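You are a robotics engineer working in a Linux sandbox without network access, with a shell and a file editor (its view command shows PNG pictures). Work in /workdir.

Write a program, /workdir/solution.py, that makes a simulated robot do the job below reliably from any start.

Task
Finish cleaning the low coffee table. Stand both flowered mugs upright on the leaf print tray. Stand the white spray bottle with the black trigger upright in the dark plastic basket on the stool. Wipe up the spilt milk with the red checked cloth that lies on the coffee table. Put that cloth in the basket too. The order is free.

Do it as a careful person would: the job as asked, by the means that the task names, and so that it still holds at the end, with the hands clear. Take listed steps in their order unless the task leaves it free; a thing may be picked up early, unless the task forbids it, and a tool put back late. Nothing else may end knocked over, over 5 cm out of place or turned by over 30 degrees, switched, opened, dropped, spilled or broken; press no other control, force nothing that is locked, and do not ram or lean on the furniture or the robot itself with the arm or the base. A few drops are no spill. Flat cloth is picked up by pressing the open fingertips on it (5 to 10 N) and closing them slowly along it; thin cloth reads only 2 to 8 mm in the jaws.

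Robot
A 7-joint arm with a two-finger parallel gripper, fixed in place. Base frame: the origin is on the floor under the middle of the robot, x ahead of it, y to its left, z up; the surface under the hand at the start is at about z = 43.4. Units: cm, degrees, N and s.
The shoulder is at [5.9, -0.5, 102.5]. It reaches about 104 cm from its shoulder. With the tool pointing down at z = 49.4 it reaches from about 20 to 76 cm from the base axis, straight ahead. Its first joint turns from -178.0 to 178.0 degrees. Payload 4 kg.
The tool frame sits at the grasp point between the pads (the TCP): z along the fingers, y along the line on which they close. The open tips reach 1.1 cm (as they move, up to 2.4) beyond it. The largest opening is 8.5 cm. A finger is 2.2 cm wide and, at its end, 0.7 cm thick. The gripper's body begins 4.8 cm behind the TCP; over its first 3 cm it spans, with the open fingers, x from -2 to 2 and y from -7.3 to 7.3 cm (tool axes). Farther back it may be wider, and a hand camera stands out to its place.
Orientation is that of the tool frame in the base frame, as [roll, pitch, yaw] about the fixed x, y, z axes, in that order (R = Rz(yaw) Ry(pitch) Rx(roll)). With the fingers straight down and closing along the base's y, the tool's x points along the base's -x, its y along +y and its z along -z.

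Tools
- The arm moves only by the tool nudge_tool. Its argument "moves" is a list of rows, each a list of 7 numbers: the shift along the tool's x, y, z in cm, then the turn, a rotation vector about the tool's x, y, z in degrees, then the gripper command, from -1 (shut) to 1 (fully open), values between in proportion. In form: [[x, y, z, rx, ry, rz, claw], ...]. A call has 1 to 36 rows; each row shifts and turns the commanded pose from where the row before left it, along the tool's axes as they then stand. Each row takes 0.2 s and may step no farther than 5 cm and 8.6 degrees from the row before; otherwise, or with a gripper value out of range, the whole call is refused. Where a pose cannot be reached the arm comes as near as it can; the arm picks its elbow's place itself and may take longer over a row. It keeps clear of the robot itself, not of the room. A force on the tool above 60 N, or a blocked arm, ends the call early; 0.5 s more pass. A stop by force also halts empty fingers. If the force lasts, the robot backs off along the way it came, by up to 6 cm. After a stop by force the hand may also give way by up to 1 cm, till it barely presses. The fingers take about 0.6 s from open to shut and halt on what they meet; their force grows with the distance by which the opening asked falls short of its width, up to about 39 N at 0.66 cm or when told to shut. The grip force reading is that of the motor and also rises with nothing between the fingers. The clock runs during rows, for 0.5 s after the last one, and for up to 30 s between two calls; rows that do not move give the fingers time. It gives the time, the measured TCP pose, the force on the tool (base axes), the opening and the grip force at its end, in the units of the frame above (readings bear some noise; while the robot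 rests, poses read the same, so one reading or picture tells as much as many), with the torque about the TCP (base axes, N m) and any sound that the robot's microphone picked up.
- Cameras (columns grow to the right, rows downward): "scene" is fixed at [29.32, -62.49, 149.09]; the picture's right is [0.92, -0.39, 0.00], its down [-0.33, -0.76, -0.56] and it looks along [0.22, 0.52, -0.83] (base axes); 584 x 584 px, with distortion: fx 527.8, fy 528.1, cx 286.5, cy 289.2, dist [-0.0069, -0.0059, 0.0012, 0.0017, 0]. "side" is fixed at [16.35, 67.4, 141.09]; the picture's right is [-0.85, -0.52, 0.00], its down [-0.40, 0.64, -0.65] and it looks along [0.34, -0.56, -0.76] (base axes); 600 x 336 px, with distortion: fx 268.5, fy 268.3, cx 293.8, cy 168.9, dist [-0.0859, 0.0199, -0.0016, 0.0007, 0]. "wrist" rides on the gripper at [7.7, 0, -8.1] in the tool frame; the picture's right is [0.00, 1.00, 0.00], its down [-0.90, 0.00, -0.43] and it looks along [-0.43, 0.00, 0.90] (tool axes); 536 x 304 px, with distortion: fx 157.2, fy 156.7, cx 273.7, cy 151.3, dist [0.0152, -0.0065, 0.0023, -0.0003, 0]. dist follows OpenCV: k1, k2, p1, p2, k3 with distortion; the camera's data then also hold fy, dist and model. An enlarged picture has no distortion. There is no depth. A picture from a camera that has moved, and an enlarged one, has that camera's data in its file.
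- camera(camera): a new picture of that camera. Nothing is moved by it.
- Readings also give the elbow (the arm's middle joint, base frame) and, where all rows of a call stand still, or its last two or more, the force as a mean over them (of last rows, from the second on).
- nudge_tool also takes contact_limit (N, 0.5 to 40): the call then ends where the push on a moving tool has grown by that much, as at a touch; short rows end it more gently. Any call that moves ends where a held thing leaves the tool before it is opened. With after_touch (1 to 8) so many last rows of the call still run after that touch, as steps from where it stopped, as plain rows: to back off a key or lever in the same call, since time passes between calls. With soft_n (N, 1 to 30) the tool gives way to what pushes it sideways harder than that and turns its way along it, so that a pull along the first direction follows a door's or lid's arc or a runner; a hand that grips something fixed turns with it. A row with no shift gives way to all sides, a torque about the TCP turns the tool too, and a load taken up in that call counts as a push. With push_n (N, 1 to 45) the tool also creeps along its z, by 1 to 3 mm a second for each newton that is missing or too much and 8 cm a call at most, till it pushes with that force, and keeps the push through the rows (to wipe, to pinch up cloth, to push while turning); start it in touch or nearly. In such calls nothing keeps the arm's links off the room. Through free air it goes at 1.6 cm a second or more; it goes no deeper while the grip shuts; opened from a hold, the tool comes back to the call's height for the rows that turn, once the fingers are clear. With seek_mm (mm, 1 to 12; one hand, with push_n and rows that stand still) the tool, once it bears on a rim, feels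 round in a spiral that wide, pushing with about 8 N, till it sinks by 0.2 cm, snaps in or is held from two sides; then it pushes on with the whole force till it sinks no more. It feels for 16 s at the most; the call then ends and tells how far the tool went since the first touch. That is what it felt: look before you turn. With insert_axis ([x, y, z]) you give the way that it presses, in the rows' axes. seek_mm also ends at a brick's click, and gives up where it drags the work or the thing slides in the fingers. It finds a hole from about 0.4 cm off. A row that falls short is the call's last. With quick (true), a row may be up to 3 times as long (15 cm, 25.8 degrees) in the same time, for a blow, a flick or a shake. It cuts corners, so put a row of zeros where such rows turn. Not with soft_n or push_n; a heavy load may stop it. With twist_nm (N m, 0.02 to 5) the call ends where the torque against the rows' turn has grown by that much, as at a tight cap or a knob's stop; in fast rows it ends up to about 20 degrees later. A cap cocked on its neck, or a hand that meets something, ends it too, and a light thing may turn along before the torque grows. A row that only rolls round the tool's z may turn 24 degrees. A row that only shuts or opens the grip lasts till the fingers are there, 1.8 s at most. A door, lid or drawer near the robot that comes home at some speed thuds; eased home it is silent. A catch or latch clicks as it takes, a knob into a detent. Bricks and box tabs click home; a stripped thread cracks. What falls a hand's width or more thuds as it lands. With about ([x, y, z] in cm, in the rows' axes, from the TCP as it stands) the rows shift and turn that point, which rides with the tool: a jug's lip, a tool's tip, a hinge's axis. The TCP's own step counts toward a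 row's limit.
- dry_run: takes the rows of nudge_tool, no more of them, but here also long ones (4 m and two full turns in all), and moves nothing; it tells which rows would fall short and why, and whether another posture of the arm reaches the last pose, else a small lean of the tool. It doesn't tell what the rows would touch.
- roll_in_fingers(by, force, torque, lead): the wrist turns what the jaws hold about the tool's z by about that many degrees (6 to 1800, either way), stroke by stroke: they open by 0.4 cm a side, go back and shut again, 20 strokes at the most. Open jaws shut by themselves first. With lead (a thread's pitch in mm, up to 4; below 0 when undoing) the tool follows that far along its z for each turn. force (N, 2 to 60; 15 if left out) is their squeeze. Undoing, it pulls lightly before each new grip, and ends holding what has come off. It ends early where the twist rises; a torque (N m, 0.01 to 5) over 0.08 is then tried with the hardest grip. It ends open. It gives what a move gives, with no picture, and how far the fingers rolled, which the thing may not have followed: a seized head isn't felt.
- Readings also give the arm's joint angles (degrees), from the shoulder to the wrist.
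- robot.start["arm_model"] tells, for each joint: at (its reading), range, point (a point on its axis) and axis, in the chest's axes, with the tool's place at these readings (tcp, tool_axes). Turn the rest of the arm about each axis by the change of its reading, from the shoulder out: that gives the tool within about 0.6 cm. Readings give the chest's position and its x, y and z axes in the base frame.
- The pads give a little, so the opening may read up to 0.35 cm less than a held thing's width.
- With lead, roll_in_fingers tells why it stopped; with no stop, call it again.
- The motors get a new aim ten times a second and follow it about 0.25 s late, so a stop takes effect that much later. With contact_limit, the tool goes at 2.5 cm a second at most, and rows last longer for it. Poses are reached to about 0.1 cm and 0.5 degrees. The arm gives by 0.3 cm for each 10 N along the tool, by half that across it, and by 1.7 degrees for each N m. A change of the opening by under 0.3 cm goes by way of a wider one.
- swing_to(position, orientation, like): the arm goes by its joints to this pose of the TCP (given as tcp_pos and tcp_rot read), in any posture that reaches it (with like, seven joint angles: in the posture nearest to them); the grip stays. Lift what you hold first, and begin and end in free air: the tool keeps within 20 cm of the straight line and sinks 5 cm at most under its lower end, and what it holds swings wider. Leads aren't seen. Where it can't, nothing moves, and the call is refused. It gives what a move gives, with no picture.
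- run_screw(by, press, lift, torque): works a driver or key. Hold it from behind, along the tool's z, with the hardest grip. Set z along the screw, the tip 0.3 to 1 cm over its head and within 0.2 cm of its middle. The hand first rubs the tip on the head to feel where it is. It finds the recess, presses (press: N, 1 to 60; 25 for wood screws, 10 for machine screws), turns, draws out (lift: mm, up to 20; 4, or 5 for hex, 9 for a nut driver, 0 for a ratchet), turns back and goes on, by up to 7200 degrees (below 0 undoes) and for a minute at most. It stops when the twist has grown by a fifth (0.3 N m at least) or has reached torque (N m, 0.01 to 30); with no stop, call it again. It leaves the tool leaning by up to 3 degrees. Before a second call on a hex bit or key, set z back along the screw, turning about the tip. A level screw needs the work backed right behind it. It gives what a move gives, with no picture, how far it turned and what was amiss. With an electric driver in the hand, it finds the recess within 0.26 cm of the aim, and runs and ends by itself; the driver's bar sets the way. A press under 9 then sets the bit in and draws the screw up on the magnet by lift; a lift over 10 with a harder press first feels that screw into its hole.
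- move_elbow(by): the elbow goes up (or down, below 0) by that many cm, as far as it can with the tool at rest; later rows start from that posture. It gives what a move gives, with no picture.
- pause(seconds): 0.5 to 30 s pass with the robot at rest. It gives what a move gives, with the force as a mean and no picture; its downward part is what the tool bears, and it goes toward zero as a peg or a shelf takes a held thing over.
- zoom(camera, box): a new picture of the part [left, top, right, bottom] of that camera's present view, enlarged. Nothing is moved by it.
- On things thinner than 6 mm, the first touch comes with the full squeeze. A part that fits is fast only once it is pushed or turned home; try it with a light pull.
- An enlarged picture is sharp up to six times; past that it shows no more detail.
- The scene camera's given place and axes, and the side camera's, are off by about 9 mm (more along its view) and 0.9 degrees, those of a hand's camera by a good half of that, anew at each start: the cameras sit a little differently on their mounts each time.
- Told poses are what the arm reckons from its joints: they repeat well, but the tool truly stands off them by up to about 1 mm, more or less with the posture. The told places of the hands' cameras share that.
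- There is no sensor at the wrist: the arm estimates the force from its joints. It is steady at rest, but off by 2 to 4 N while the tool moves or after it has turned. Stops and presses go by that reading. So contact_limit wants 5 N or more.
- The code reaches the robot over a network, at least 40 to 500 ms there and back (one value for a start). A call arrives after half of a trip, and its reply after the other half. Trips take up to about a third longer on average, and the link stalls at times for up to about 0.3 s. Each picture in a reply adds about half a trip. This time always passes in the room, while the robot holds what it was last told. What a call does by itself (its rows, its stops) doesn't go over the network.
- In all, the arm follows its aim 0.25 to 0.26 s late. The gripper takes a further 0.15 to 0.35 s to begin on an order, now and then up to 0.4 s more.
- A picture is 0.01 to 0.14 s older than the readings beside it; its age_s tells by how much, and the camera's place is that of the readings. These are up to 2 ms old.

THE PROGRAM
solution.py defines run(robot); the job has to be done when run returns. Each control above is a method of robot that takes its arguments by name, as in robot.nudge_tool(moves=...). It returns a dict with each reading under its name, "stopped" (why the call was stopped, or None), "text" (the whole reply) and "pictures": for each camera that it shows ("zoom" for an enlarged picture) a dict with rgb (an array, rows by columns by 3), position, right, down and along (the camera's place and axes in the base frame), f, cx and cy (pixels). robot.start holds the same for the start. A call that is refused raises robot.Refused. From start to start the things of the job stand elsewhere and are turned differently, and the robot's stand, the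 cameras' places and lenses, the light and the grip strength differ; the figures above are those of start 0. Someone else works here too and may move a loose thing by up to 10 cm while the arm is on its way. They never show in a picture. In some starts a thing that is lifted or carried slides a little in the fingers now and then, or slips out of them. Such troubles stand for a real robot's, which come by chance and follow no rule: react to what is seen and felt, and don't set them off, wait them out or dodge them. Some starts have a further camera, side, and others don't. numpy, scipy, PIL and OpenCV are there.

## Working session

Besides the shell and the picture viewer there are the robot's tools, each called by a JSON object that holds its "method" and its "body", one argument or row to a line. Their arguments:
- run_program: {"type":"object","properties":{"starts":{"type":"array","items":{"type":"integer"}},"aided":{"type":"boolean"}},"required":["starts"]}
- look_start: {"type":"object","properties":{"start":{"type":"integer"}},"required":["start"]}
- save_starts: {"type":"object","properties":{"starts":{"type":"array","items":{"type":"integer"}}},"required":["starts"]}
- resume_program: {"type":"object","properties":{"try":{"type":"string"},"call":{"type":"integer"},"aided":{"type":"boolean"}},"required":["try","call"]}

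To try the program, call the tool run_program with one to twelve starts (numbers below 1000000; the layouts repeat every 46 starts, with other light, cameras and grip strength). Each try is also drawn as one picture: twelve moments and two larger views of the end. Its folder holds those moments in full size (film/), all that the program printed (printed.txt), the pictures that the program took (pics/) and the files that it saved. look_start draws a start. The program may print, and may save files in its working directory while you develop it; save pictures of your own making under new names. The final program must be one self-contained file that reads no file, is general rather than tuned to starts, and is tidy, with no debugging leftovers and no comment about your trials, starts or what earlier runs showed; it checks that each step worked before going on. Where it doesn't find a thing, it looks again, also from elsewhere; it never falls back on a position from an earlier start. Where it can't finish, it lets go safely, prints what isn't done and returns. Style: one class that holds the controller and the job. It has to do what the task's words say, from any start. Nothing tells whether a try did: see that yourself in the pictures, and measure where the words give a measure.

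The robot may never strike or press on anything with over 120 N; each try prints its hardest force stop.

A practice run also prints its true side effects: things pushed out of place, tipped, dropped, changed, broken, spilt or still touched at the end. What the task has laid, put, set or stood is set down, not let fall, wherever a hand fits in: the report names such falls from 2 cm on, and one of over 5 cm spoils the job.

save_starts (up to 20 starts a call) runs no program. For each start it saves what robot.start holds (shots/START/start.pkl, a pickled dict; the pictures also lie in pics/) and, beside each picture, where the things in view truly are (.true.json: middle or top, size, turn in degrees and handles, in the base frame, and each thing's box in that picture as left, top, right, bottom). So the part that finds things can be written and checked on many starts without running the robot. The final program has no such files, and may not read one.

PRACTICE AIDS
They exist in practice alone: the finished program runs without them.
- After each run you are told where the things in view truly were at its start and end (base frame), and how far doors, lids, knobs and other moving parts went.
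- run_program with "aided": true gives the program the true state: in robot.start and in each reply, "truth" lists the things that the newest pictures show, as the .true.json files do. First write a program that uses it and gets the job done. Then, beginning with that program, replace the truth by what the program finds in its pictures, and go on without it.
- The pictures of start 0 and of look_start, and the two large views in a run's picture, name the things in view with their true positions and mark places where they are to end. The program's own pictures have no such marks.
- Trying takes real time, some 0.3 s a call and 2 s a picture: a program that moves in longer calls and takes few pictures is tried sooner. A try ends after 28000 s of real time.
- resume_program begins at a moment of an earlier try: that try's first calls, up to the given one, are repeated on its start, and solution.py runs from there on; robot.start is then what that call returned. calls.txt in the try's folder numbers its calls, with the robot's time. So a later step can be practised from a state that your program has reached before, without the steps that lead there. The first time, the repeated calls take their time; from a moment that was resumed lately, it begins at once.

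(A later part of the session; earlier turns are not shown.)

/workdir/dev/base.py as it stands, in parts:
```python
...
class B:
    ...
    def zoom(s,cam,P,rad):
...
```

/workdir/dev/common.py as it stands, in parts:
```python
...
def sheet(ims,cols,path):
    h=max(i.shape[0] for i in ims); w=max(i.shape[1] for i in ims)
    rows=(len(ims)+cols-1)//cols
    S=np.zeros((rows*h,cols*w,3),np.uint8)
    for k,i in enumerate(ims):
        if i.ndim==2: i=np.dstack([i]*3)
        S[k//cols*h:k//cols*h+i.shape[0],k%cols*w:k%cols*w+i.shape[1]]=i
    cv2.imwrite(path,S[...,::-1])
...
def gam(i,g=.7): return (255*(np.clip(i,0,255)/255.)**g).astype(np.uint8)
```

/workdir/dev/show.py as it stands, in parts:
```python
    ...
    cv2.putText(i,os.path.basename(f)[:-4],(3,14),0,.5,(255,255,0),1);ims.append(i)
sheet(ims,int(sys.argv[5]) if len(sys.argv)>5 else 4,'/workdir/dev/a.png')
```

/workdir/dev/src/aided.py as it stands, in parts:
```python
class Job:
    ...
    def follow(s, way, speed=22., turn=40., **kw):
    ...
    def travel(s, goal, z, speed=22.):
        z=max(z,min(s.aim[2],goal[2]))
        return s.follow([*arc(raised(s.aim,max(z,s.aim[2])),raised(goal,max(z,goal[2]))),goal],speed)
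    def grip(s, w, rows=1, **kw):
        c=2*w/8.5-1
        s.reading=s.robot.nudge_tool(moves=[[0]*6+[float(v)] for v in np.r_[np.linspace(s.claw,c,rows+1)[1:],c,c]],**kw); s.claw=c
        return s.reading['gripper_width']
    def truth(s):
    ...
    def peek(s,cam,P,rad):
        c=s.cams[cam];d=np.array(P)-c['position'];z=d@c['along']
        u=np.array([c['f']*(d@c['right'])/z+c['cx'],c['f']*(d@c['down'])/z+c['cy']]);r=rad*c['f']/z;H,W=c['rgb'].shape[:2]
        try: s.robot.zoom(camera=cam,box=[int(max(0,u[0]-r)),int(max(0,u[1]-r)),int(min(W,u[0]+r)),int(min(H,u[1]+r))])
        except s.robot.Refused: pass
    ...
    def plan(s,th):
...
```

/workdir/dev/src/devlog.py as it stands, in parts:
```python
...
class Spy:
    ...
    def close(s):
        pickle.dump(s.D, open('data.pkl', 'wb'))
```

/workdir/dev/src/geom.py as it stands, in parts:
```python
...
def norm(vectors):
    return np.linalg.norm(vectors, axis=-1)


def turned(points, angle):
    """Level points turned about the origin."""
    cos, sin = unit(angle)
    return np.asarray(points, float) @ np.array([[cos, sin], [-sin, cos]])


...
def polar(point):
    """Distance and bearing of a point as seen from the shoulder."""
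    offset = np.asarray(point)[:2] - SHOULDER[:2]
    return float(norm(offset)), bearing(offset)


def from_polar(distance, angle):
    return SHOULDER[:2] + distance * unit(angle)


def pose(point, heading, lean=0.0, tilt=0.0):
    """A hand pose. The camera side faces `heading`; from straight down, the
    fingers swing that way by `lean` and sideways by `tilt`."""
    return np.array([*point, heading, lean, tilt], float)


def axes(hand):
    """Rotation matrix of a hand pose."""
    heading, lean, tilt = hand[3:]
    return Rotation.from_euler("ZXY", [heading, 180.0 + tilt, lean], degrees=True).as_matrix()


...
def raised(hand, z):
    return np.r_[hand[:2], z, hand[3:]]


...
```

{"method": "run_program", "body": {
  "starts": [0,3,20,5,13,22],
  "aided": true
}}

```text
start 0: the program ran to its end; ended at 39 s after 26 calls; force stops 0; side effects: cloth is still touched; cloth was laid on the spill, not wiped over it; picture: runs/009_start0/film.png
truly, at the start (base frame, cm): flowered mug middle [43.1, 44.7, 47.7], turned -122.0 degrees; leaf print tray top [67.6, 40.9, 43.7], turned 75.0 degrees; flowered mug middle [59.5, 10.6, 47.7], turned -82.0 degrees; spray bottle middle [77.0, -1.7, 52.0], turned -90.0 degrees; plastic basket top [61.4, -43.3, 45.3], turned 81.0 degrees; checked cloth middle [57.4, -4.4, 43.7], its own corners [[44.9, 9.5, 43.5], [43.6, -16.2, 43.5], [69.6, -17.7, 43.5], [69.0, 8.3, 43.5]], 98% lying open; plastic basket middle [61.4, -43.3, 50.7], turned 81.0 degrees; black spray nozzle middle [77.0, 4.2, 64.0], turned to 90.0 degrees (shut 0.0, open 90.0); spray head middle [77.0, -0.9, 54.6], turned -90.0 degrees; black spray trigger middle [77.0, 3.1, 60.6], turned to -0.0 degrees (shut 0.0, open 22.0)
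truly, at the end (base frame, cm): flowered mug middle [43.1, 44.7, 47.7], turned -122.0 degrees; leaf print tray top [67.6, 40.9, 43.7], turned 75.0 degrees; flowered mug middle [58.5, 15.9, 47.7], turned -81.0 degrees; spray bottle middle [77.0, -1.7, 52.0], turned -90.0 degrees; plastic basket top [61.4, -43.3, 45.3], turned 81.0 degrees; checked cloth middle [57.9, 0.4, 43.7], its own corners [[43.9, 12.8, 43.5], [45.7, -13.1, 43.5], [71.7, -11.1, 43.6], [67.8, 14.6, 43.5]], 99% lying open; plastic basket middle [61.4, -43.3, 50.7], turned 81.0 degrees; black spray trigger middle [77.0, 3.1, 60.6], turned to -0.0 degrees (shut 0.0, open 22.0); spray head middle [77.0, -0.9, 54.6], turned -90.0 degrees; black spray nozzle middle [77.0, 4.2, 64.0], turned to 90.0 degrees (shut 0.0, open 90.0); leaf print tray middle [67.6, 40.9, 44.2], turned 75.0 degrees
truly, parts that move: black spray nozzle turns from 0 (shut) to 90 (open) degrees: 90 at the start, 90 to 90 on the way, 90 at the end; black spray trigger turns from 0 (shut) to 22 (open) degrees: -0 at the start, -0 to -0 on the way, -0 at the end
mug 0 -0.5 [[-3.8, -0.5, 11.9], [-1.4, -0.7, 0.7, 2.53, 0.0], [-0.5, -1.0, 1.9, 4.99, 0.0], [-1.0, -2.7, -1.8, 7.6, 0.0]]
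[[0.0, 0.0, 0.0, 0.0, 0.1, 0.3], [-0.2, 0.8, 1.0, 0.0, 0.3, 1.2], [-0.6, 3.0, 1.0, 0.0, 0.4, 3.0], [-1.0, 5.5, 1.0, 0.0, 0.4, 4.9], [-1.0, 5.3, 0.0, 1.0, 0.5, 4.9]]

start 3: the program ran to its end; ended at 25 s after 26 calls; force stops 0; side effects: cloth is still touched; cloth was laid on the spill, not wiped over it; picture: runs/009_start3/film.png
truly, at the start (base frame, cm): flowered mug middle [55.1, 11.0, 47.7], turned 150.0 degrees; leaf print tray top [81.2, -18.0, 43.7], turned 128.0 degrees; flowered mug middle [40.5, -31.9, 47.7], turned -42.0 degrees; spray bottle middle [50.4, -51.4, 52.0], turned -135.0 degrees; plastic basket top [7.0, -70.1, 45.3], turned 42.0 degrees; checked cloth middle [30.1, -43.5, 43.6], its own corners [[30.9, -24.7, 43.5], [11.7, -42.3, 43.5], [29.7, -61.5, 43.5], [48.1, -43.3, 43.5]], 100% lying open; plastic basket middle [7.0, -70.1, 50.7], turned 42.0 degrees; black spray nozzle middle [54.6, -47.2, 64.0], turned to 90.0 degrees (shut 0.0, open 90.0); black spray trigger middle [53.8, -48.0, 60.6], turned to -0.0 degrees (shut 0.0, open 22.0)
truly, at the end (base frame, cm): flowered mug middle [55.1, 11.0, 47.7], turned 150.0 degrees; leaf print tray top [81.2, -18.0, 43.7], turned 128.0 degrees; flowered mug middle [43.6, -29.1, 47.7], turned -47.0 degrees; spray bottle middle [50.4, -51.4, 52.0], turned -135.0 degrees; plastic basket top [7.0, -70.1, 45.3], turned 42.0 degrees; checked cloth middle [33.1, -40.7, 43.5], its own corners [[34.0, -22.2, 43.5], [14.7, -39.8, 43.5], [33.0, -58.7, 43.5], [51.0, -39.9, 43.5]], 100% lying open; plastic basket middle [7.0, -70.1, 50.7], turned 42.0 degrees; black spray trigger middle [53.8, -48.0, 60.6], turned to -0.0 degrees (shut 0.0, open 22.0); spray head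 middle [51.0, -50.9, 54.6], turned -135.0 degrees; black spray nozzle middle [54.6, -47.2, 64.0], turned to 90.0 degrees (shut 0.0, open 90.0)
truly, parts that move: black spray nozzle turns from 0 (shut) to 90 (open) degrees: 90 at the start, 90 to 90 on the way, 90 at the end; black spray trigger turns from 0 (shut) to 22 (open) degrees: -0 at the start, -0 to -0 on the way, -0 at the end
mug 0 -0.5 [[-2.2, 3.5, 16.2], [-1.6, -0.6, 2.8, 2.38, 0.0], [-2.1, -1.9, 3.0, 5.08, 0.1], [-2.3, -0.9, 0.8, 7.6, 0.1]]
[[0.0, 0.0, 0.0, 0.0, 0.0, 0.0], [0.5, 0.5, -3.0, 5.0, 0.6, 0.7], [2.1, 1.8, -4.0, 6.0, 1.8, 1.8], [3.8, 3.2, -5.0, 10.0, 3.2, 3.1], [3.2, 2.9, -5.0, 0.0, 3.0, 2.8]]

start 20: the program ran to its end; ended at 28 s after 26 calls; force stops 0; side effects: cloth is still touched; cloth was laid on the spill, not wiped over it; picture: runs/009_start20/film.png
truly, at the start (base frame, cm): flowered mug middle [56.2, 55.4, 47.7], turned -133.0 degrees; leaf print tray top [74.0, 31.5, 43.7], turned -90.0 degrees; flowered mug middle [49.9, 10.9, 47.7], turned 31.0 degrees; spray bottle middle [77.0, 1.5, 52.0], turned -90.0 degrees; plastic basket top [57.8, -41.6, 45.3], turned -178.0 degrees; checked cloth middle [57.0, -4.9, 43.5], its own corners [[43.9, 8.7, 43.8], [43.3, -17.3, 43.5], [69.5, -18.1, 43.5], [69.9, 8.0, 43.5]], 100% lying open; plastic basket middle [57.8, -41.6, 50.7], turned -178.0 degrees
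truly, at the end (base frame, cm): flowered mug middle [56.2, 55.4, 47.7], turned -133.0 degrees; leaf print tray top [74.0, 31.5, 43.7], turned -90.0 degrees; flowered mug middle [50.5, 14.6, 47.7], turned 27.0 degrees; spray bottle middle [77.0, 1.5, 52.0], turned -90.0 degrees; plastic basket top [57.8, -41.6, 45.3], turned -178.0 degrees; checked cloth middle [55.8, -1.7, 43.6], its own corners [[44.6, 13.0, 43.6], [40.8, -11.8, 43.5], [66.7, -16.0, 43.5], [69.8, 9.8, 43.5]], 100% lying open; plastic basket middle [57.8, -41.6, 50.7], turned -178.0 degrees; black spray trigger middle [77.0, 6.3, 60.6], turned to -0.0 degrees (shut 0.0, open 22.0); spray head middle [77.0, 2.3, 54.6], turned -90.0 degrees; black spray nozzle middle [77.0, 7.4, 64.0], turned to 90.0 degrees (shut 0.0, open 90.0); leaf print tray middle [74.0, 31.5, 44.2], turned -90.0 degrees
truly, parts that move: black spray nozzle turns from 0 (shut) to 90 (open) degrees: 90 at the start, 90 to 90 on the way, 90 at the end; black spray trigger turns from 0 (shut) to 22 (open) degrees: -0 at the start, -0 to -0 on the way, -0 at the end
mug 0 -0.5 [[-2.9, -1.0, 15.2], [0.1, 0.9, 2.5, 2.92, 0.0], [0.2, 0.6, 1.7, 5.03, 0.0], [-0.1, -0.1, 2.4, 7.7, 0.0]]
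[[0.0, 0.0, 0.0, 0.0, 0.0, 0.0], [0.1, 0.5, -1.0, 5.0, -0.1, 0.4], [0.4, 2.7, -4.0, 9.0, -0.6, 1.9], [0.9, 5.2, -9.0, 16.0, -1.2, 3.4], [0.5, 3.8, -4.0, 0.0, -1.2, 3.2]]

start 5: the program ran to its end; ended at 27 s after 26 calls; force stops 0; side effects: cloth is still touched; cloth was laid on the spill, not wiped over it; picture: runs/009_start5/film.png
truly, at the start (base frame, cm): flowered mug middle [79.4, 24.6, 47.7], turned -53.0 degrees; leaf print tray top [51.1, -1.6, 43.7], turned -122.0 degrees; flowered mug middle [48.7, 31.8, 47.7], turned 114.0 degrees; spray bottle middle [18.6, 32.7, 52.0], turned 135.0 degrees; plastic basket top [5.3, 65.0, 45.3], turned -39.0 degrees; checked cloth middle [33.4, 41.0, 43.6], its own corners [[52.4, 41.2, 43.5], [34.0, 59.4, 43.5], [15.5, 40.9, 43.6], [33.6, 22.9, 43.5]], 100% lying open; plastic basket middle [5.3, 65.0, 50.7], turned -39.0 degrees; leaf print tray middle [51.1, -1.6, 44.2], turned -122.0 degrees; black spray nozzle middle [22.8, 28.5, 64.0], turned to 90.0 degrees (shut 0.0, open 90.0); black spray trigger middle [22.0, 29.4, 60.6], turned to -0.0 degrees (shut 0.0, open 22.0)
truly, at the end (base frame, cm): flowered mug middle [79.4, 24.6, 47.7], turned -53.0 degrees; leaf print tray top [51.1, -1.6, 43.7], turned -122.0 degrees; flowered mug middle [48.7, 31.8, 47.7], turned 114.0 degrees; spray bottle middle [15.5, 29.1, 52.0], turned 139.0 degrees; plastic basket top [5.3, 65.0, 45.3], turned -39.0 degrees; checked cloth middle [30.2, 38.1, 43.5], its own corners [[49.2, 38.8, 43.5], [30.2, 56.5, 43.5], [12.4, 37.5, 43.5], [30.9, 20.0, 43.5]], 100% lying open; plastic basket middle [5.3, 65.0, 50.7], turned -39.0 degrees; black spray trigger middle [19.1, 25.9, 60.6], turned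 to -0.0 degrees (shut 0.0, open 22.0); spray head middle [16.1, 28.6, 54.6], turned 139.0 degrees; black spray nozzle middle [20.0, 25.2, 64.0], turned to 90.0 degrees (shut 0.0, open 90.0); plastic stool middle [4.7, 62.9, 22.5], turned 137.0 degrees
truly, parts that move: black spray nozzle turns from 0 (shut) to 90 (open) degrees: 90 at the start, 90 to 90 on the way, 90 at the end; black spray trigger turns from 0 (shut) to 22 (open) degrees: -0 at the start, -0 to -0 on the way, -0 at the end
bottle 0 -0.5 [[0.1, -3.5, 15.6], [0.8, -0.5, 3.6, 2.55, 0.1], [0.3, -1.4, 0.8, 5.07, 0.0], [1.9, -0.5, 1.9, 7.62, 0.1]]
[[0.0, 0.0, 0.0, 0.0, 0.0, 0.0], [-0.4, -0.5, -1.0, 0.0, -0.7, -0.4], [-1.8, -2.1, 1.0, 0.0, -1.7, -1.4], [-3.4, -3.9, 4.0, 1.0, -3.3, -3.0], [-3.1, -3.6, 4.0, 0.0, -3.2, -2.9]]

start 13: the program ran to its end; ended at 28 s after 26 calls; force stops 0; side effects: cloth is still touched; cloth was laid on the spill, not wiped over it; picture: runs/009_start13/film.png
truly, at the start (base frame, cm): flowered mug middle [54.1, 52.0, 47.7], turned -47.0 degrees; leaf print tray top [76.8, 21.7, 43.7], turned -5.0 degrees; flowered mug middle [47.0, 26.3, 47.7], turned -29.0 degrees; spray bottle middle [75.7, 0.0, 52.0], turned -90.0 degrees; plastic basket top [65.1, -32.2, 45.3], turned 79.0 degrees; checked cloth middle [62.4, 4.8, 43.8], its own corners [[49.2, 18.4, 43.5], [48.7, -7.6, 43.5], [74.8, -7.8, 43.5], [75.0, 17.3, 43.8]], 100% lying open; plastic basket middle [65.1, -32.2, 50.7], turned 79.0 degrees
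truly, at the end (base frame, cm): flowered mug middle [54.1, 52.0, 47.7], turned -47.0 degrees; leaf print tray top [76.8, 21.7, 43.7], turned -5.0 degrees; flowered mug middle [47.0, 26.3, 47.7], turned -29.0 degrees; spray bottle middle [80.5, 0.5, 52.0], turned -82.0 degrees; plastic basket top [65.1, -32.2, 45.3], turned 79.0 degrees; checked cloth middle [66.7, 4.1, 43.9], its own corners [[52.6, 16.8, 43.5], [54.3, -9.2, 43.5], [80.3, -7.5, 43.5], [78.5, 17.2, 43.8]], 98% lying open; plastic basket middle [65.1, -32.2, 50.7], turned 79.0 degrees; black spray trigger middle [79.8, 5.3, 60.6], turned to -0.0 degrees (shut 0.0, open 22.0); spray head middle [80.4, 1.3, 54.6], turned -82.0 degrees; black spray nozzle middle [79.7, 6.4, 64.0], turned to 90.0 degrees (shut 0.0, open 90.0); leaf print tray middle [76.8, 21.7, 44.2], turned -5.0 degrees; plastic stool middle [67.2, -31.1, 22.5], turned -88.0 degrees
truly, parts that move: black spray nozzle turns from 0 (shut) to 90 (open) degrees: 90 at the start, 90 to 90 on the way, 90 at the end; black spray trigger turns from 0 (shut) to 22 (open) degrees: -0 at the start, -0 to -0 on the way, -0 at the end
bottle 0 -0.5 [[-0.1, 0.1, 7.4], [-0.1, 0.2, 1.3, 2.45, 0.0], [-0.1, 0.6, 1.0, 5.04, 0.0], [0.5, -2.9, -1.3, 7.61, 0.0]]
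[[0.0, 0.0, 0.0, 0.0, 0.1, -0.1], [0.8, 0.0, 1.0, 0.0, 0.9, -0.3], [2.7, 0.2, 4.0, 0.0, 2.4, -0.5], [5.0, 0.5, 8.0, 0.0, 4.5, -0.7], [4.8, 0.5, 8.0, 0.0, 4.3, -0.7]]

start 22: the program ran to its end; ended at 28 s after 26 calls; force stops 0; side effects: cloth is still touched; cloth was laid on the spill, not wiped over it; picture: runs/009_start22/film.png
truly, at the start (base frame, cm): flowered mug middle [8.9, 74.0, 47.7], turned -153.0 degrees; leaf print tray top [46.4, 70.0, 43.7], turned 121.0 degrees; flowered mug middle [31.5, 53.7, 47.7], turned 32.0 degrees; spray bottle middle [64.9, 50.8, 52.0], turned -45.0 degrees; plastic basket top [78.3, 22.0, 45.3], turned -24.0 degrees; checked cloth middle [51.3, 43.9, 43.7], its own corners [[32.3, 44.2, 43.5], [50.4, 25.5, 43.5], [69.3, 43.9, 43.5], [51.2, 61.6, 43.8]], 100% lying open; plastic basket middle [78.3, 22.0, 50.7], turned -24.0 degrees
truly, at the end (base frame, cm): flowered mug middle [8.9, 74.0, 47.7], turned -153.0 degrees; leaf print tray top [46.4, 70.0, 43.7], turned 121.0 degrees; flowered mug middle [31.5, 53.7, 47.7], turned 32.0 degrees; spray bottle middle [68.8, 53.9, 52.0], turned -47.0 degrees; plastic basket top [78.3, 22.0, 45.3], turned -24.0 degrees; checked cloth middle [55.3, 46.9, 43.8], its own corners [[36.4, 47.3, 43.5], [54.6, 28.6, 43.5], [72.8, 47.3, 43.5], [55.4, 64.5, 43.8]], 98% lying open; plastic basket middle [78.3, 22.0, 50.7], turned -24.0 degrees; black spray trigger middle [65.5, 57.4, 60.6], turned to -0.0 degrees (shut 0.0, open 22.0); spray head middle [68.3, 54.5, 54.6], turned -47.0 degrees; black spray nozzle middle [64.8, 58.3, 64.0], turned to 90.0 degrees (shut 0.0, open 90.0); leaf print tray middle [46.4, 70.0, 44.2], turned 121.0 degrees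; plastic stool middle [80.1, 22.0, 22.5], turned -43.0 degrees
truly, parts that move: black spray nozzle turns from 0 (shut) to 90 (open) degrees: 90 at the start, 90 to 90 on the way, 90 at the end; black spray trigger turns from 0 (shut) to 22 (open) degrees: -0 at the start, -0 to -0 on the way, -0 at the end
bottle 0 -0.5 [[-2.4, -1.4, 9.6], [0.0, 0.3, 3.4, 2.65, 0.0], [-0.6, 0.3, 0.9, 5.12, 0.0], [-0.9, -1.2, 2.6, 7.65, 0.1]]
[[0.0, 0.0, 0.0, 0.0, 0.1, 0.1], [0.6, 0.6, 0.0, 0.0, 0.7, 0.4], [2.1, 2.0, -2.0, 1.0, 2.1, 1.5], [4.1, 3.3, -4.0, 0.0, 4.1, 3.2], [3.9, 3.1, -2.0, 0.0, 4.0, 3.0]]
```

```bash
cd /workdir/dev && cat > zs.py <<'EOF'
import sys
from common import *
run=sys.argv[1];starts=sys.argv[2].split(',');w=int(sys.argv[3]);cols=int(sys.argv[4]);sel=eval(sys.argv[5]) if len(sys.argv)>5 else None
pat=sys.argv[6] if len(sys.argv)>6 else 'zoom'
ims=[]
for s in starts:
    fs=sorted(glob.glob(f'/workdir/runs/{run}_start{s}/pics/*{pat}.png'))
    if sel is not None: fs=[fs[k] for k in sel if -len(fs)<=k<len(fs)]
    for f in fs:
        i=cv2.imread(f)[...,::-1];i=gam(cv2.resize(i,None,fx=w/i.shape[1],fy=w/i.shape[1],interpolation=cv2.INTER_AREA)).copy();cv2.putText(i,s+':'+os.path.basename(f)[:3],(3,14),0,.5,(255,255,0),1);ims.append(i)
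sheet(ims,cols,'/workdir/dev/a.png')
EOF
python zs.py 009 3,20,22 400 4 "[0,1,6,7]"; cut -c1-250 ../runs/009_start20/log.txt | grep -v '#\|camera'
```

```text
1 work 0  t 7.2 [60.76, -5.23, 85.02] [-179.9, -14.9, -5.5] F [-0.8, -1.3, -2.3] w 8.51 0.1 j [0, 36, 9, 99, -11, 32, 10] 
4 work/travel/follow 10  t 10.2 [47.94, -0.13, 58.22] [-158.0, 0.3, -1.6] F [-0.9, -0.9, -0.5] w 0.0 19.6 j [-27, 70, -16, 104, -21, 16, 39] 
5 work/follow 9  t 12.6 [48.08, 2.89, 48.15] [-158.0, 0.2, -1.6] F [0.6, -1.5, -1.5] w 0.0 19.3 j [-25, 85, -18, 96, -20, 9, 40] 
6 work/follow 7 {'contact_limit': 10} t 14.7 [48.03, 2.89, 45.88] [-158.0, 0.2, -1.6] F [-0.9, 0.4, 7.3] w 0.0 19.8 j [-25, 88, -18, 93, -19, 8, 40] 
10 work/follow 2  t 16.4 [48.04, 2.88, 45.87] [-157.9, 0.2, -1.5] F [-2.9, -1.0, 15.2] w 0.0 19.9 j [-25, 88, -18, 93, -19, 9, 40] 
11 work 7  t 18.9 [48.1, 3.93, 45.79] [-158.0, -0.2, -1.7] F [0.1, 0.9, 2.5] w 2.92 0.0 j [-24, 88, -18, 93, -20, 7, 40] 
15 work 7  t 22.2 [48.11, 5.29, 45.95] [-158.2, 0.0, -1.9] F [0.2, 0.6, 1.7] w 5.03 0.0 j [-22, 88, -19, 94, -20, 6, 39] 
19 work 7  t 24.8 [48.18, 6.68, 45.86] [-158.0, 0.3, -1.8] F [-0.1, -0.1, 2.4] w 7.7 0.0 j [-21, 88, -19, 94, -21, 6, 38] 
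23 work/follow 7  t 27.5 [48.03, 1.69, 46.26] [-158.0, 0.3, -1.8] F [0.5, 1.1, 1.5] w 7.58 0.0 j [-26, 87, -17, 93, -18, 9, 40] 
```

View /workdir/dev/a.png

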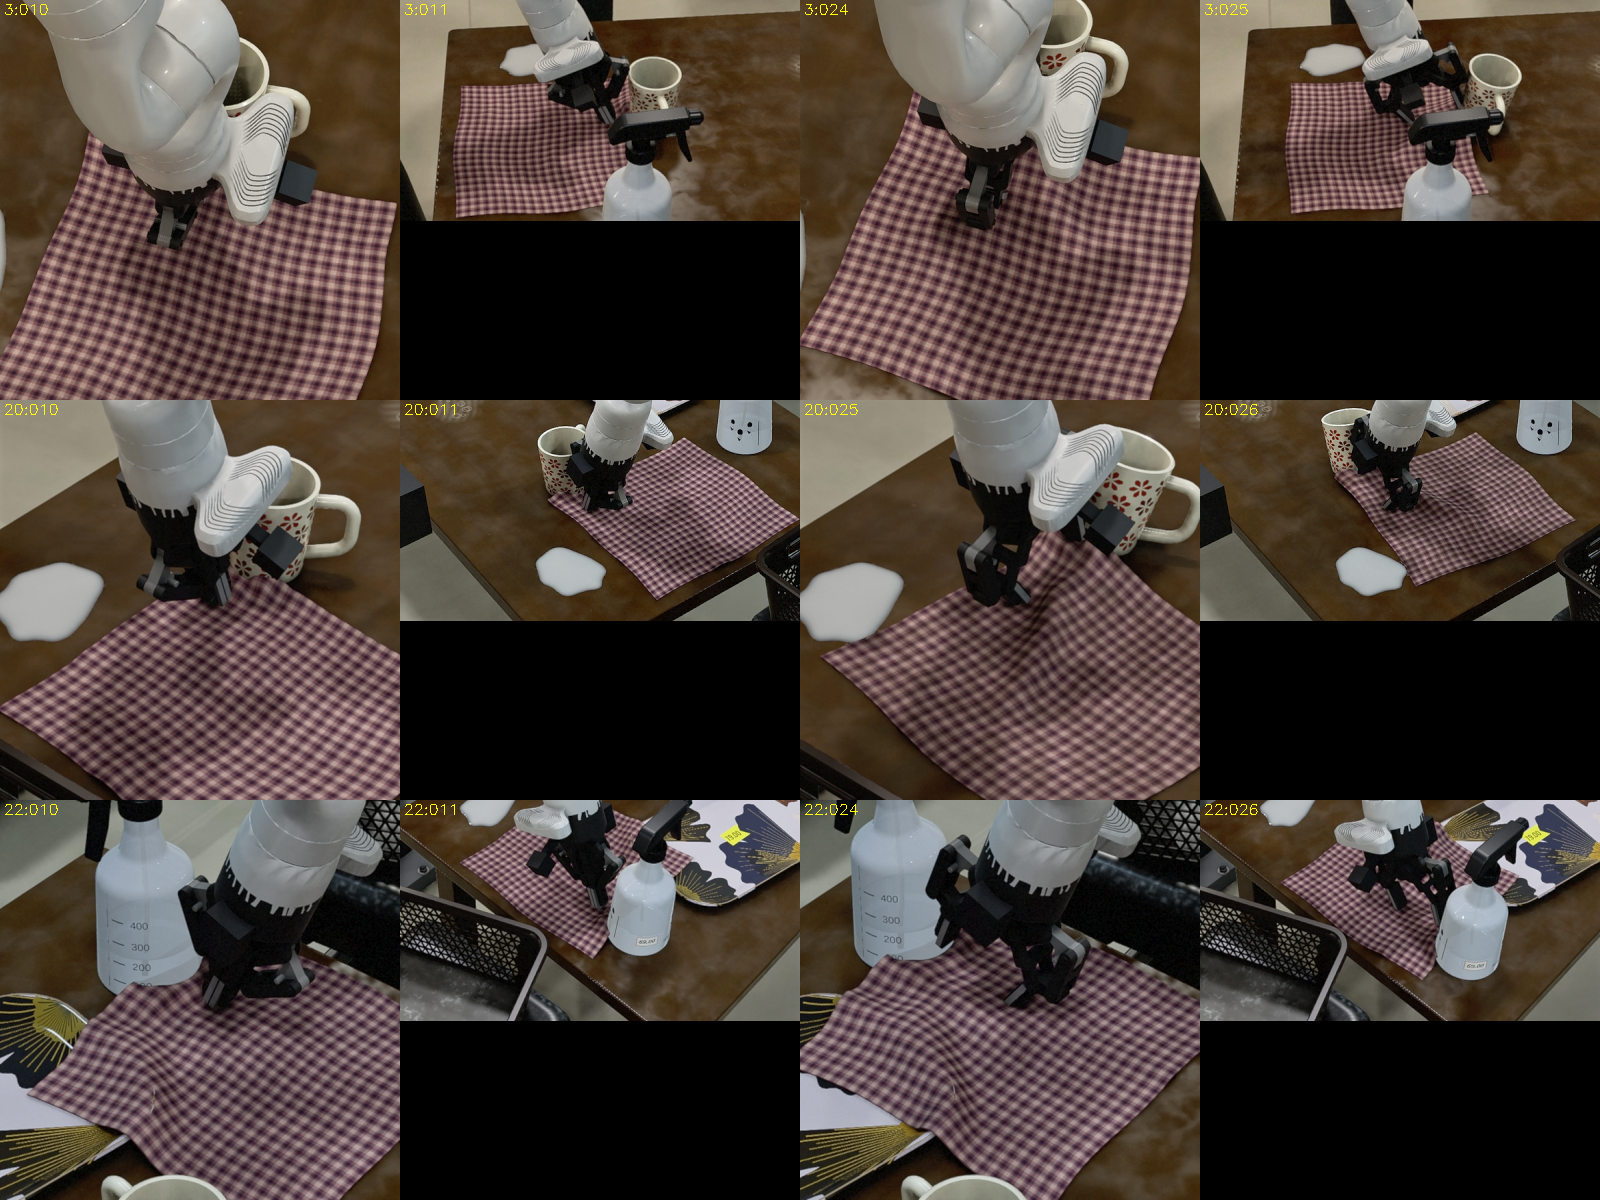

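```bash
cd /workdir/dev
cat > src/exp3.py <<'EOF'
class Exp(Job):
    def st(s):
        s.truth(); t=s.pick(); return np.r_[t.xy,t.z,t.tilt,s.T['cloth'].xy]
    def views(s,P,r=14): s.peek('scene',P,r);s.peek('side',P,r)
    def begin(s):
        cl=[t for t in s.robot.start['truth'] if t['name']=='checked cloth'][0];oc=np.array(cl['own_corners'])[:,:2]
        s.c0=c=np.array(cl['centre'][:2]);a=polar(c)[1];h=pose([*from_polar(55,a),85],a,15)
        s.reading=s.robot.swing_to(position=h[:3].tolist(),orientation=Rotation.from_matrix(axes(h)).as_euler('xyz',degrees=True).tolist(),like=[a,29,0,94,0,42,0]);s.aim=h
        s.truth()
        u=oc[0]+oc[1]-oc[2]-oc[3];u/=norm(u);v=turned(u,90);s.u=u;s.v=v
        if norm(s.T['bottle'].xy-c)<18: s.pick=lambda:s.T['bottle'];s.d=u
        else: s.pick=lambda:min(s.T['mug'],key=lambda m:norm(m.xy-c));s.d=v
    def work(s):
        s.begin();th=s.pick();d=s.d
        c,h,rel=s.plan(th)
        s.travel(raised(h,h[2]+8),72);s.robot.zoom(camera='wrist',box=[214,100,334,220]);s.follow([h],5);s.grip(6.9 if th.kind=='mug' else 1.5,4);s.grip(0)
        sh=lambda a,z:h+np.r_[a*d,z,0,0,0]
        s.follow([sh(0,9)],8);s.views(np.r_[th.xy,52],12)
        s.follow([sh(9,1.5)],6);s.follow([sh(9,-.3)],2,contact_limit=8);z=s.aim[2]-h[2]
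        s.follow([sh(9,z-.5)],2);s.aim=sh(9,z-.5);A=s.st();s.views(np.r_[s.aim[:2],45]);F=[s.reading['force']];O=[]
        for a in(11,14,17):
            s.follow([sh(a,z-.5)],2);s.aim=sh(a,z-.5);F.append(s.reading['force']);O.append((s.st()-A).round(1).tolist())
        s.views(np.r_[s.aim[:2],45]);s.follow([sh(12,10)],8);s.st();s.views(np.r_[s.aim[:2],50])
        print(th.kind,round(z,2),F,O)
def run(robot):
    spy=Spy(robot)
    try: Exp(spy).work()
    finally: spy.close()
EOF
cat src/geom.py src/devlog.py src/aided.py src/exp3.py > ../solution.py
```

```text
(no output)
```

{"method": "run_program", "body": {
  "starts": [0,3,20,5],
  "aided": true
}}

```text
start 0: the program ran to its end; ended at 50 s after 28 calls; force stops 0; side effects: mug is still touched; cloth was laid on the spill, not wiped over it; picture: runs/010_start0/film.png
truly, at the start (base frame, cm): flowered mug middle [43.1, 44.7, 47.7], turned -122.0 degrees; leaf print tray top [67.6, 40.9, 43.7], turned 75.0 degrees; flowered mug middle [59.5, 10.6, 47.7], turned -82.0 degrees; spray bottle middle [77.0, -1.7, 52.0], turned -90.0 degrees; plastic basket top [61.4, -43.3, 45.3], turned 81.0 degrees; checked cloth middle [57.4, -4.4, 43.7], its own corners [[44.9, 9.5, 43.5], [43.6, -16.2, 43.5], [69.6, -17.7, 43.5], [69.0, 8.3, 43.5]], 98% lying open; plastic basket middle [61.4, -43.3, 50.7], turned 81.0 degrees; black spray nozzle middle [77.0, 4.2, 64.0], turned to 90.0 degrees (shut 0.0, open 90.0); spray head middle [77.0, -0.9, 54.6], turned -90.0 degrees; black spray trigger middle [77.0, 3.1, 60.6], turned to -0.0 degrees (shut 0.0, open 22.0)
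truly, at the end (base frame, cm): flowered mug middle [43.1, 44.7, 47.7], turned -122.0 degrees; leaf print tray top [67.6, 40.9, 43.7], turned 75.0 degrees; flowered mug middle [58.7, -1.4, 57.6], turned -82.0 degrees; spray bottle middle [77.0, -1.7, 52.0], turned -90.0 degrees; plastic basket top [61.4, -43.3, 45.3], turned 81.0 degrees; checked cloth middle [58.0, -9.0, 46.2], its own corners [[51.5, -6.9, 43.6], [44.4, -16.9, 43.5], [70.0, -18.4, 43.6], [58.6, -1.7, 47.4]], 59% lying open; plastic basket middle [61.4, -43.3, 50.7], turned 81.0 degrees; black spray trigger middle [77.0, 3.1, 60.6], turned to -0.0 degrees (shut 0.0, open 22.0); spray head middle [77.0, -0.9, 54.6], turned -90.0 degrees; black spray nozzle middle [77.0, 4.2, 64.0], turned to 90.0 degrees (shut 0.0, open 90.0); leaf print tray middle [67.6, 40.9, 44.2], turned 75.0 degrees
truly, parts that move: black spray nozzle turns from 0 (shut) to 90 (open) degrees: 90 at the start, 90 to 90 on the way, 90 at the end; black spray trigger turns from 0 (shut) to 22 (open) degrees: -0 at the start, -0 to -0 on the way, -0 at the end
mug 0.15 [[-0.1, 1.3, 9.8], [1.0, 3.5, 7.7], [1.8, 1.9, 7.8], [1.7, 4.1, 7.0]] [[0.0, -1.8, -0.1, 1.0, 0.0, -0.5], [0.0, -4.8, -0.1, 1.0, -0.1, -3.4], [-0.2, -7.7, -0.3, 2.0, -0.2, -6.2]]

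start 3: the program ran to its end; ended at 34 s after 28 calls; force stops 0; side effects: mug is still touched; cloth was laid on the spill, not wiped over it; picture: runs/010_start3/film.png
truly, at the start (base frame, cm): flowered mug middle [55.1, 11.0, 47.7], turned 150.0 degrees; leaf print tray top [81.2, -18.0, 43.7], turned 128.0 degrees; flowered mug middle [40.5, -31.9, 47.7], turned -42.0 degrees; spray bottle middle [50.4, -51.4, 52.0], turned -135.0 degrees; plastic basket top [7.0, -70.1, 45.3], turned 42.0 degrees; checked cloth middle [30.1, -43.5, 43.6], its own corners [[30.9, -24.7, 43.5], [11.7, -42.3, 43.5], [29.7, -61.5, 43.5], [48.1, -43.3, 43.5]], 100% lying open; plastic basket middle [7.0, -70.1, 50.7], turned 42.0 degrees; black spray nozzle middle [54.6, -47.2, 64.0], turned to 90.0 degrees (shut 0.0, open 90.0); black spray trigger middle [53.8, -48.0, 60.6], turned to -0.0 degrees (shut 0.0, open 22.0)
truly, at the end (base frame, cm): flowered mug middle [55.1, 11.0, 47.7], turned 150.0 degrees; leaf print tray top [81.2, -18.0, 43.7], turned 128.0 degrees; flowered mug middle [31.8, -40.0, 57.6], turned -42.0 degrees; spray bottle middle [50.4, -51.4, 52.0], turned -135.0 degrees; plastic basket top [7.0, -70.1, 45.3], turned 42.0 degrees; checked cloth middle [27.4, -46.7, 45.3], its own corners [[23.2, -37.6, 46.5], [11.5, -43.5, 43.5], [28.8, -62.4, 43.5], [35.9, -48.5, 43.6]], 64% lying open; plastic basket middle [7.0, -70.1, 50.7], turned 42.0 degrees; spray head middle [51.0, -50.9, 54.6], turned -135.0 degrees; black spray trigger middle [53.8, -48.0, 60.6], turned to -0.0 degrees (shut 0.0, open 22.0); black spray nozzle middle [54.6, -47.2, 64.0], turned to 90.0 degrees (shut 0.0, open 90.0)
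truly, parts that move: black spray nozzle turns from 0 (shut) to 90 (open) degrees: 90 at the start, 90 to 90 on the way, 90 at the end; black spray trigger turns from 0 (shut) to 22 (open) degrees: -0 at the start, -0 to -0 on the way, -0 at the end
mug 0.4 [[-1.8, 0.1, 9.6], [2.2, 2.2, 7.9], [2.0, 1.6, 7.6], [2.7, 1.9, 8.7]] [[-1.1, -1.2, -0.1, 1.0, -0.5, -0.8], [-3.4, -3.3, -0.2, 2.0, -2.1, -2.7], [-5.5, -5.4, -0.2, 2.0, -3.8, -4.5]]

start 20: the program ran to its end; ended at 37 s after 28 calls; force stops 0; side effects: mug is still touched; cloth was laid on the spill, not wiped over it; picture: runs/010_start20/film.png
truly, at the start (base frame, cm): flowered mug middle [56.2, 55.4, 47.7], turned -133.0 degrees; leaf print tray top [74.0, 31.5, 43.7], turned -90.0 degrees; flowered mug middle [49.9, 10.9, 47.7], turned 31.0 degrees; spray bottle middle [77.0, 1.5, 52.0], turned -90.0 degrees; plastic basket top [57.8, -41.6, 45.3], turned -178.0 degrees; checked cloth middle [57.0, -4.9, 43.5], its own corners [[43.9, 8.7, 43.8], [43.3, -17.3, 43.5], [69.5, -18.1, 43.5], [69.9, 8.0, 43.5]], 100% lying open; plastic basket middle [57.8, -41.6, 50.7], turned -178.0 degrees
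truly, at the end (base frame, cm): flowered mug middle [56.2, 55.4, 47.7], turned -133.0 degrees; leaf print tray top [74.0, 31.5, 43.7], turned -90.0 degrees; flowered mug middle [49.4, -1.2, 57.7], turned 32.0 degrees; spray bottle middle [77.0, 1.5, 52.0], turned -90.0 degrees; plastic basket top [57.8, -41.6, 45.3], turned -178.0 degrees; checked cloth middle [55.2, -7.7, 45.2], its own corners [[43.9, -3.0, 54.6], [43.9, -20.0, 43.5], [69.7, -15.7, 43.5], [65.2, 1.3, 43.6]], 69% lying open; plastic basket middle [57.8, -41.6, 50.7], turned -178.0 degrees; spray head middle [77.0, 2.3, 54.6], turned -90.0 degrees; black spray trigger middle [77.0, 6.3, 60.6], turned to -0.0 degrees (shut 0.0, open 22.0); black spray nozzle middle [77.0, 7.4, 64.0], turned to 90.0 degrees (shut 0.0, open 90.0)
truly, parts that move: black spray nozzle turns from 0 (shut) to 90 (open) degrees: 90 at the start, 90 to 90 on the way, 90 at the end; black spray trigger turns from 0 (shut) to 22 (open) degrees: -0 at the start, -0 to -0 on the way, -0 at the end
mug 0.33 [[0.4, 0.0, 9.6], [0.1, 2.8, 9.2], [1.9, 2.6, 11.2], [1.7, 3.3, 8.0]] [[0.0, -1.7, 0.0, 0.0, 0.1, -0.6], [-0.1, -4.8, -0.1, 0.0, 0.1, -2.5], [-0.2, -7.9, 0.0, 0.0, -0.1, -4.7]]

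start 5: the program ran to its end; ended at 35 s after 28 calls; force stops 0; side effects: spray/cap is still touched; cloth was laid on the spill, not wiped over it; picture: runs/010_start5/film.png
truly, at the start (base frame, cm): flowered mug middle [79.4, 24.6, 47.7], turned -53.0 degrees; leaf print tray top [51.1, -1.6, 43.7], turned -122.0 degrees; flowered mug middle [48.7, 31.8, 47.7], turned 114.0 degrees; spray bottle middle [18.6, 32.7, 52.0], turned 135.0 degrees; plastic basket top [5.3, 65.0, 45.3], turned -39.0 degrees; checked cloth middle [33.4, 41.0, 43.6], its own corners [[52.4, 41.2, 43.5], [34.0, 59.4, 43.5], [15.5, 40.9, 43.6], [33.6, 22.9, 43.5]], 100% lying open; plastic basket middle [5.3, 65.0, 50.7], turned -39.0 degrees; leaf print tray middle [51.1, -1.6, 44.2], turned -122.0 degrees; black spray nozzle middle [22.8, 28.5, 64.0], turned to 90.0 degrees (shut 0.0, open 90.0); black spray trigger middle [22.0, 29.4, 60.6], turned to -0.0 degrees (shut 0.0, open 22.0)
truly, at the end (base frame, cm): flowered mug middle [79.4, 24.6, 47.7], turned -53.0 degrees; leaf print tray top [51.1, -1.6, 43.7], turned -122.0 degrees; flowered mug middle [48.7, 31.8, 47.7], turned 114.0 degrees; spray bottle middle [26.6, 40.7, 59.6], turned 135.0 degrees; plastic basket top [5.3, 65.0, 45.3], turned -39.0 degrees; checked cloth middle [34.9, 43.1, 44.7], its own corners [[52.1, 40.2, 43.5], [34.9, 59.8, 43.5], [22.7, 48.1, 50.1], [34.0, 28.4, 45.2]], 68% lying open; plastic basket middle [5.3, 65.0, 50.7], turned -39.0 degrees; spray head middle [27.2, 40.2, 62.1], turned 135.0 degrees; black spray nozzle middle [31.1, 36.8, 71.6], turned to 90.0 degrees (shut 0.0, open 90.0); black spray trigger middle [30.2, 37.5, 68.2], turned to -0.0 degrees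 (shut 0.0, open 22.0)
truly, parts that move: black spray nozzle turns from 0 (shut) to 90 (open) degrees: 90 at the start, 90 to 90 on the way, 90 at the end; black spray trigger turns from 0 (shut) to 22 (open) degrees: -0 at the start, -0 to -0 on the way, -0 at the end
bottle 2.65 [[-0.8, -1.5, 11.9], [-1.7, -3.6, 11.6], [-2.7, -2.2, 9.0], [-3.2, -3.6, 9.6]] [[1.1, 1.2, -0.1, 1.0, 0.6, 0.5], [3.2, 3.3, 0.0, 1.0, 1.6, 1.5], [5.2, 5.4, 0.0, 1.0, 2.9, 2.8]]
```

```bash
cd /workdir/dev && python zs.py 010 0,3,20,5 400 4 "[1,2,7,8]"
```

```text
(no output)
```

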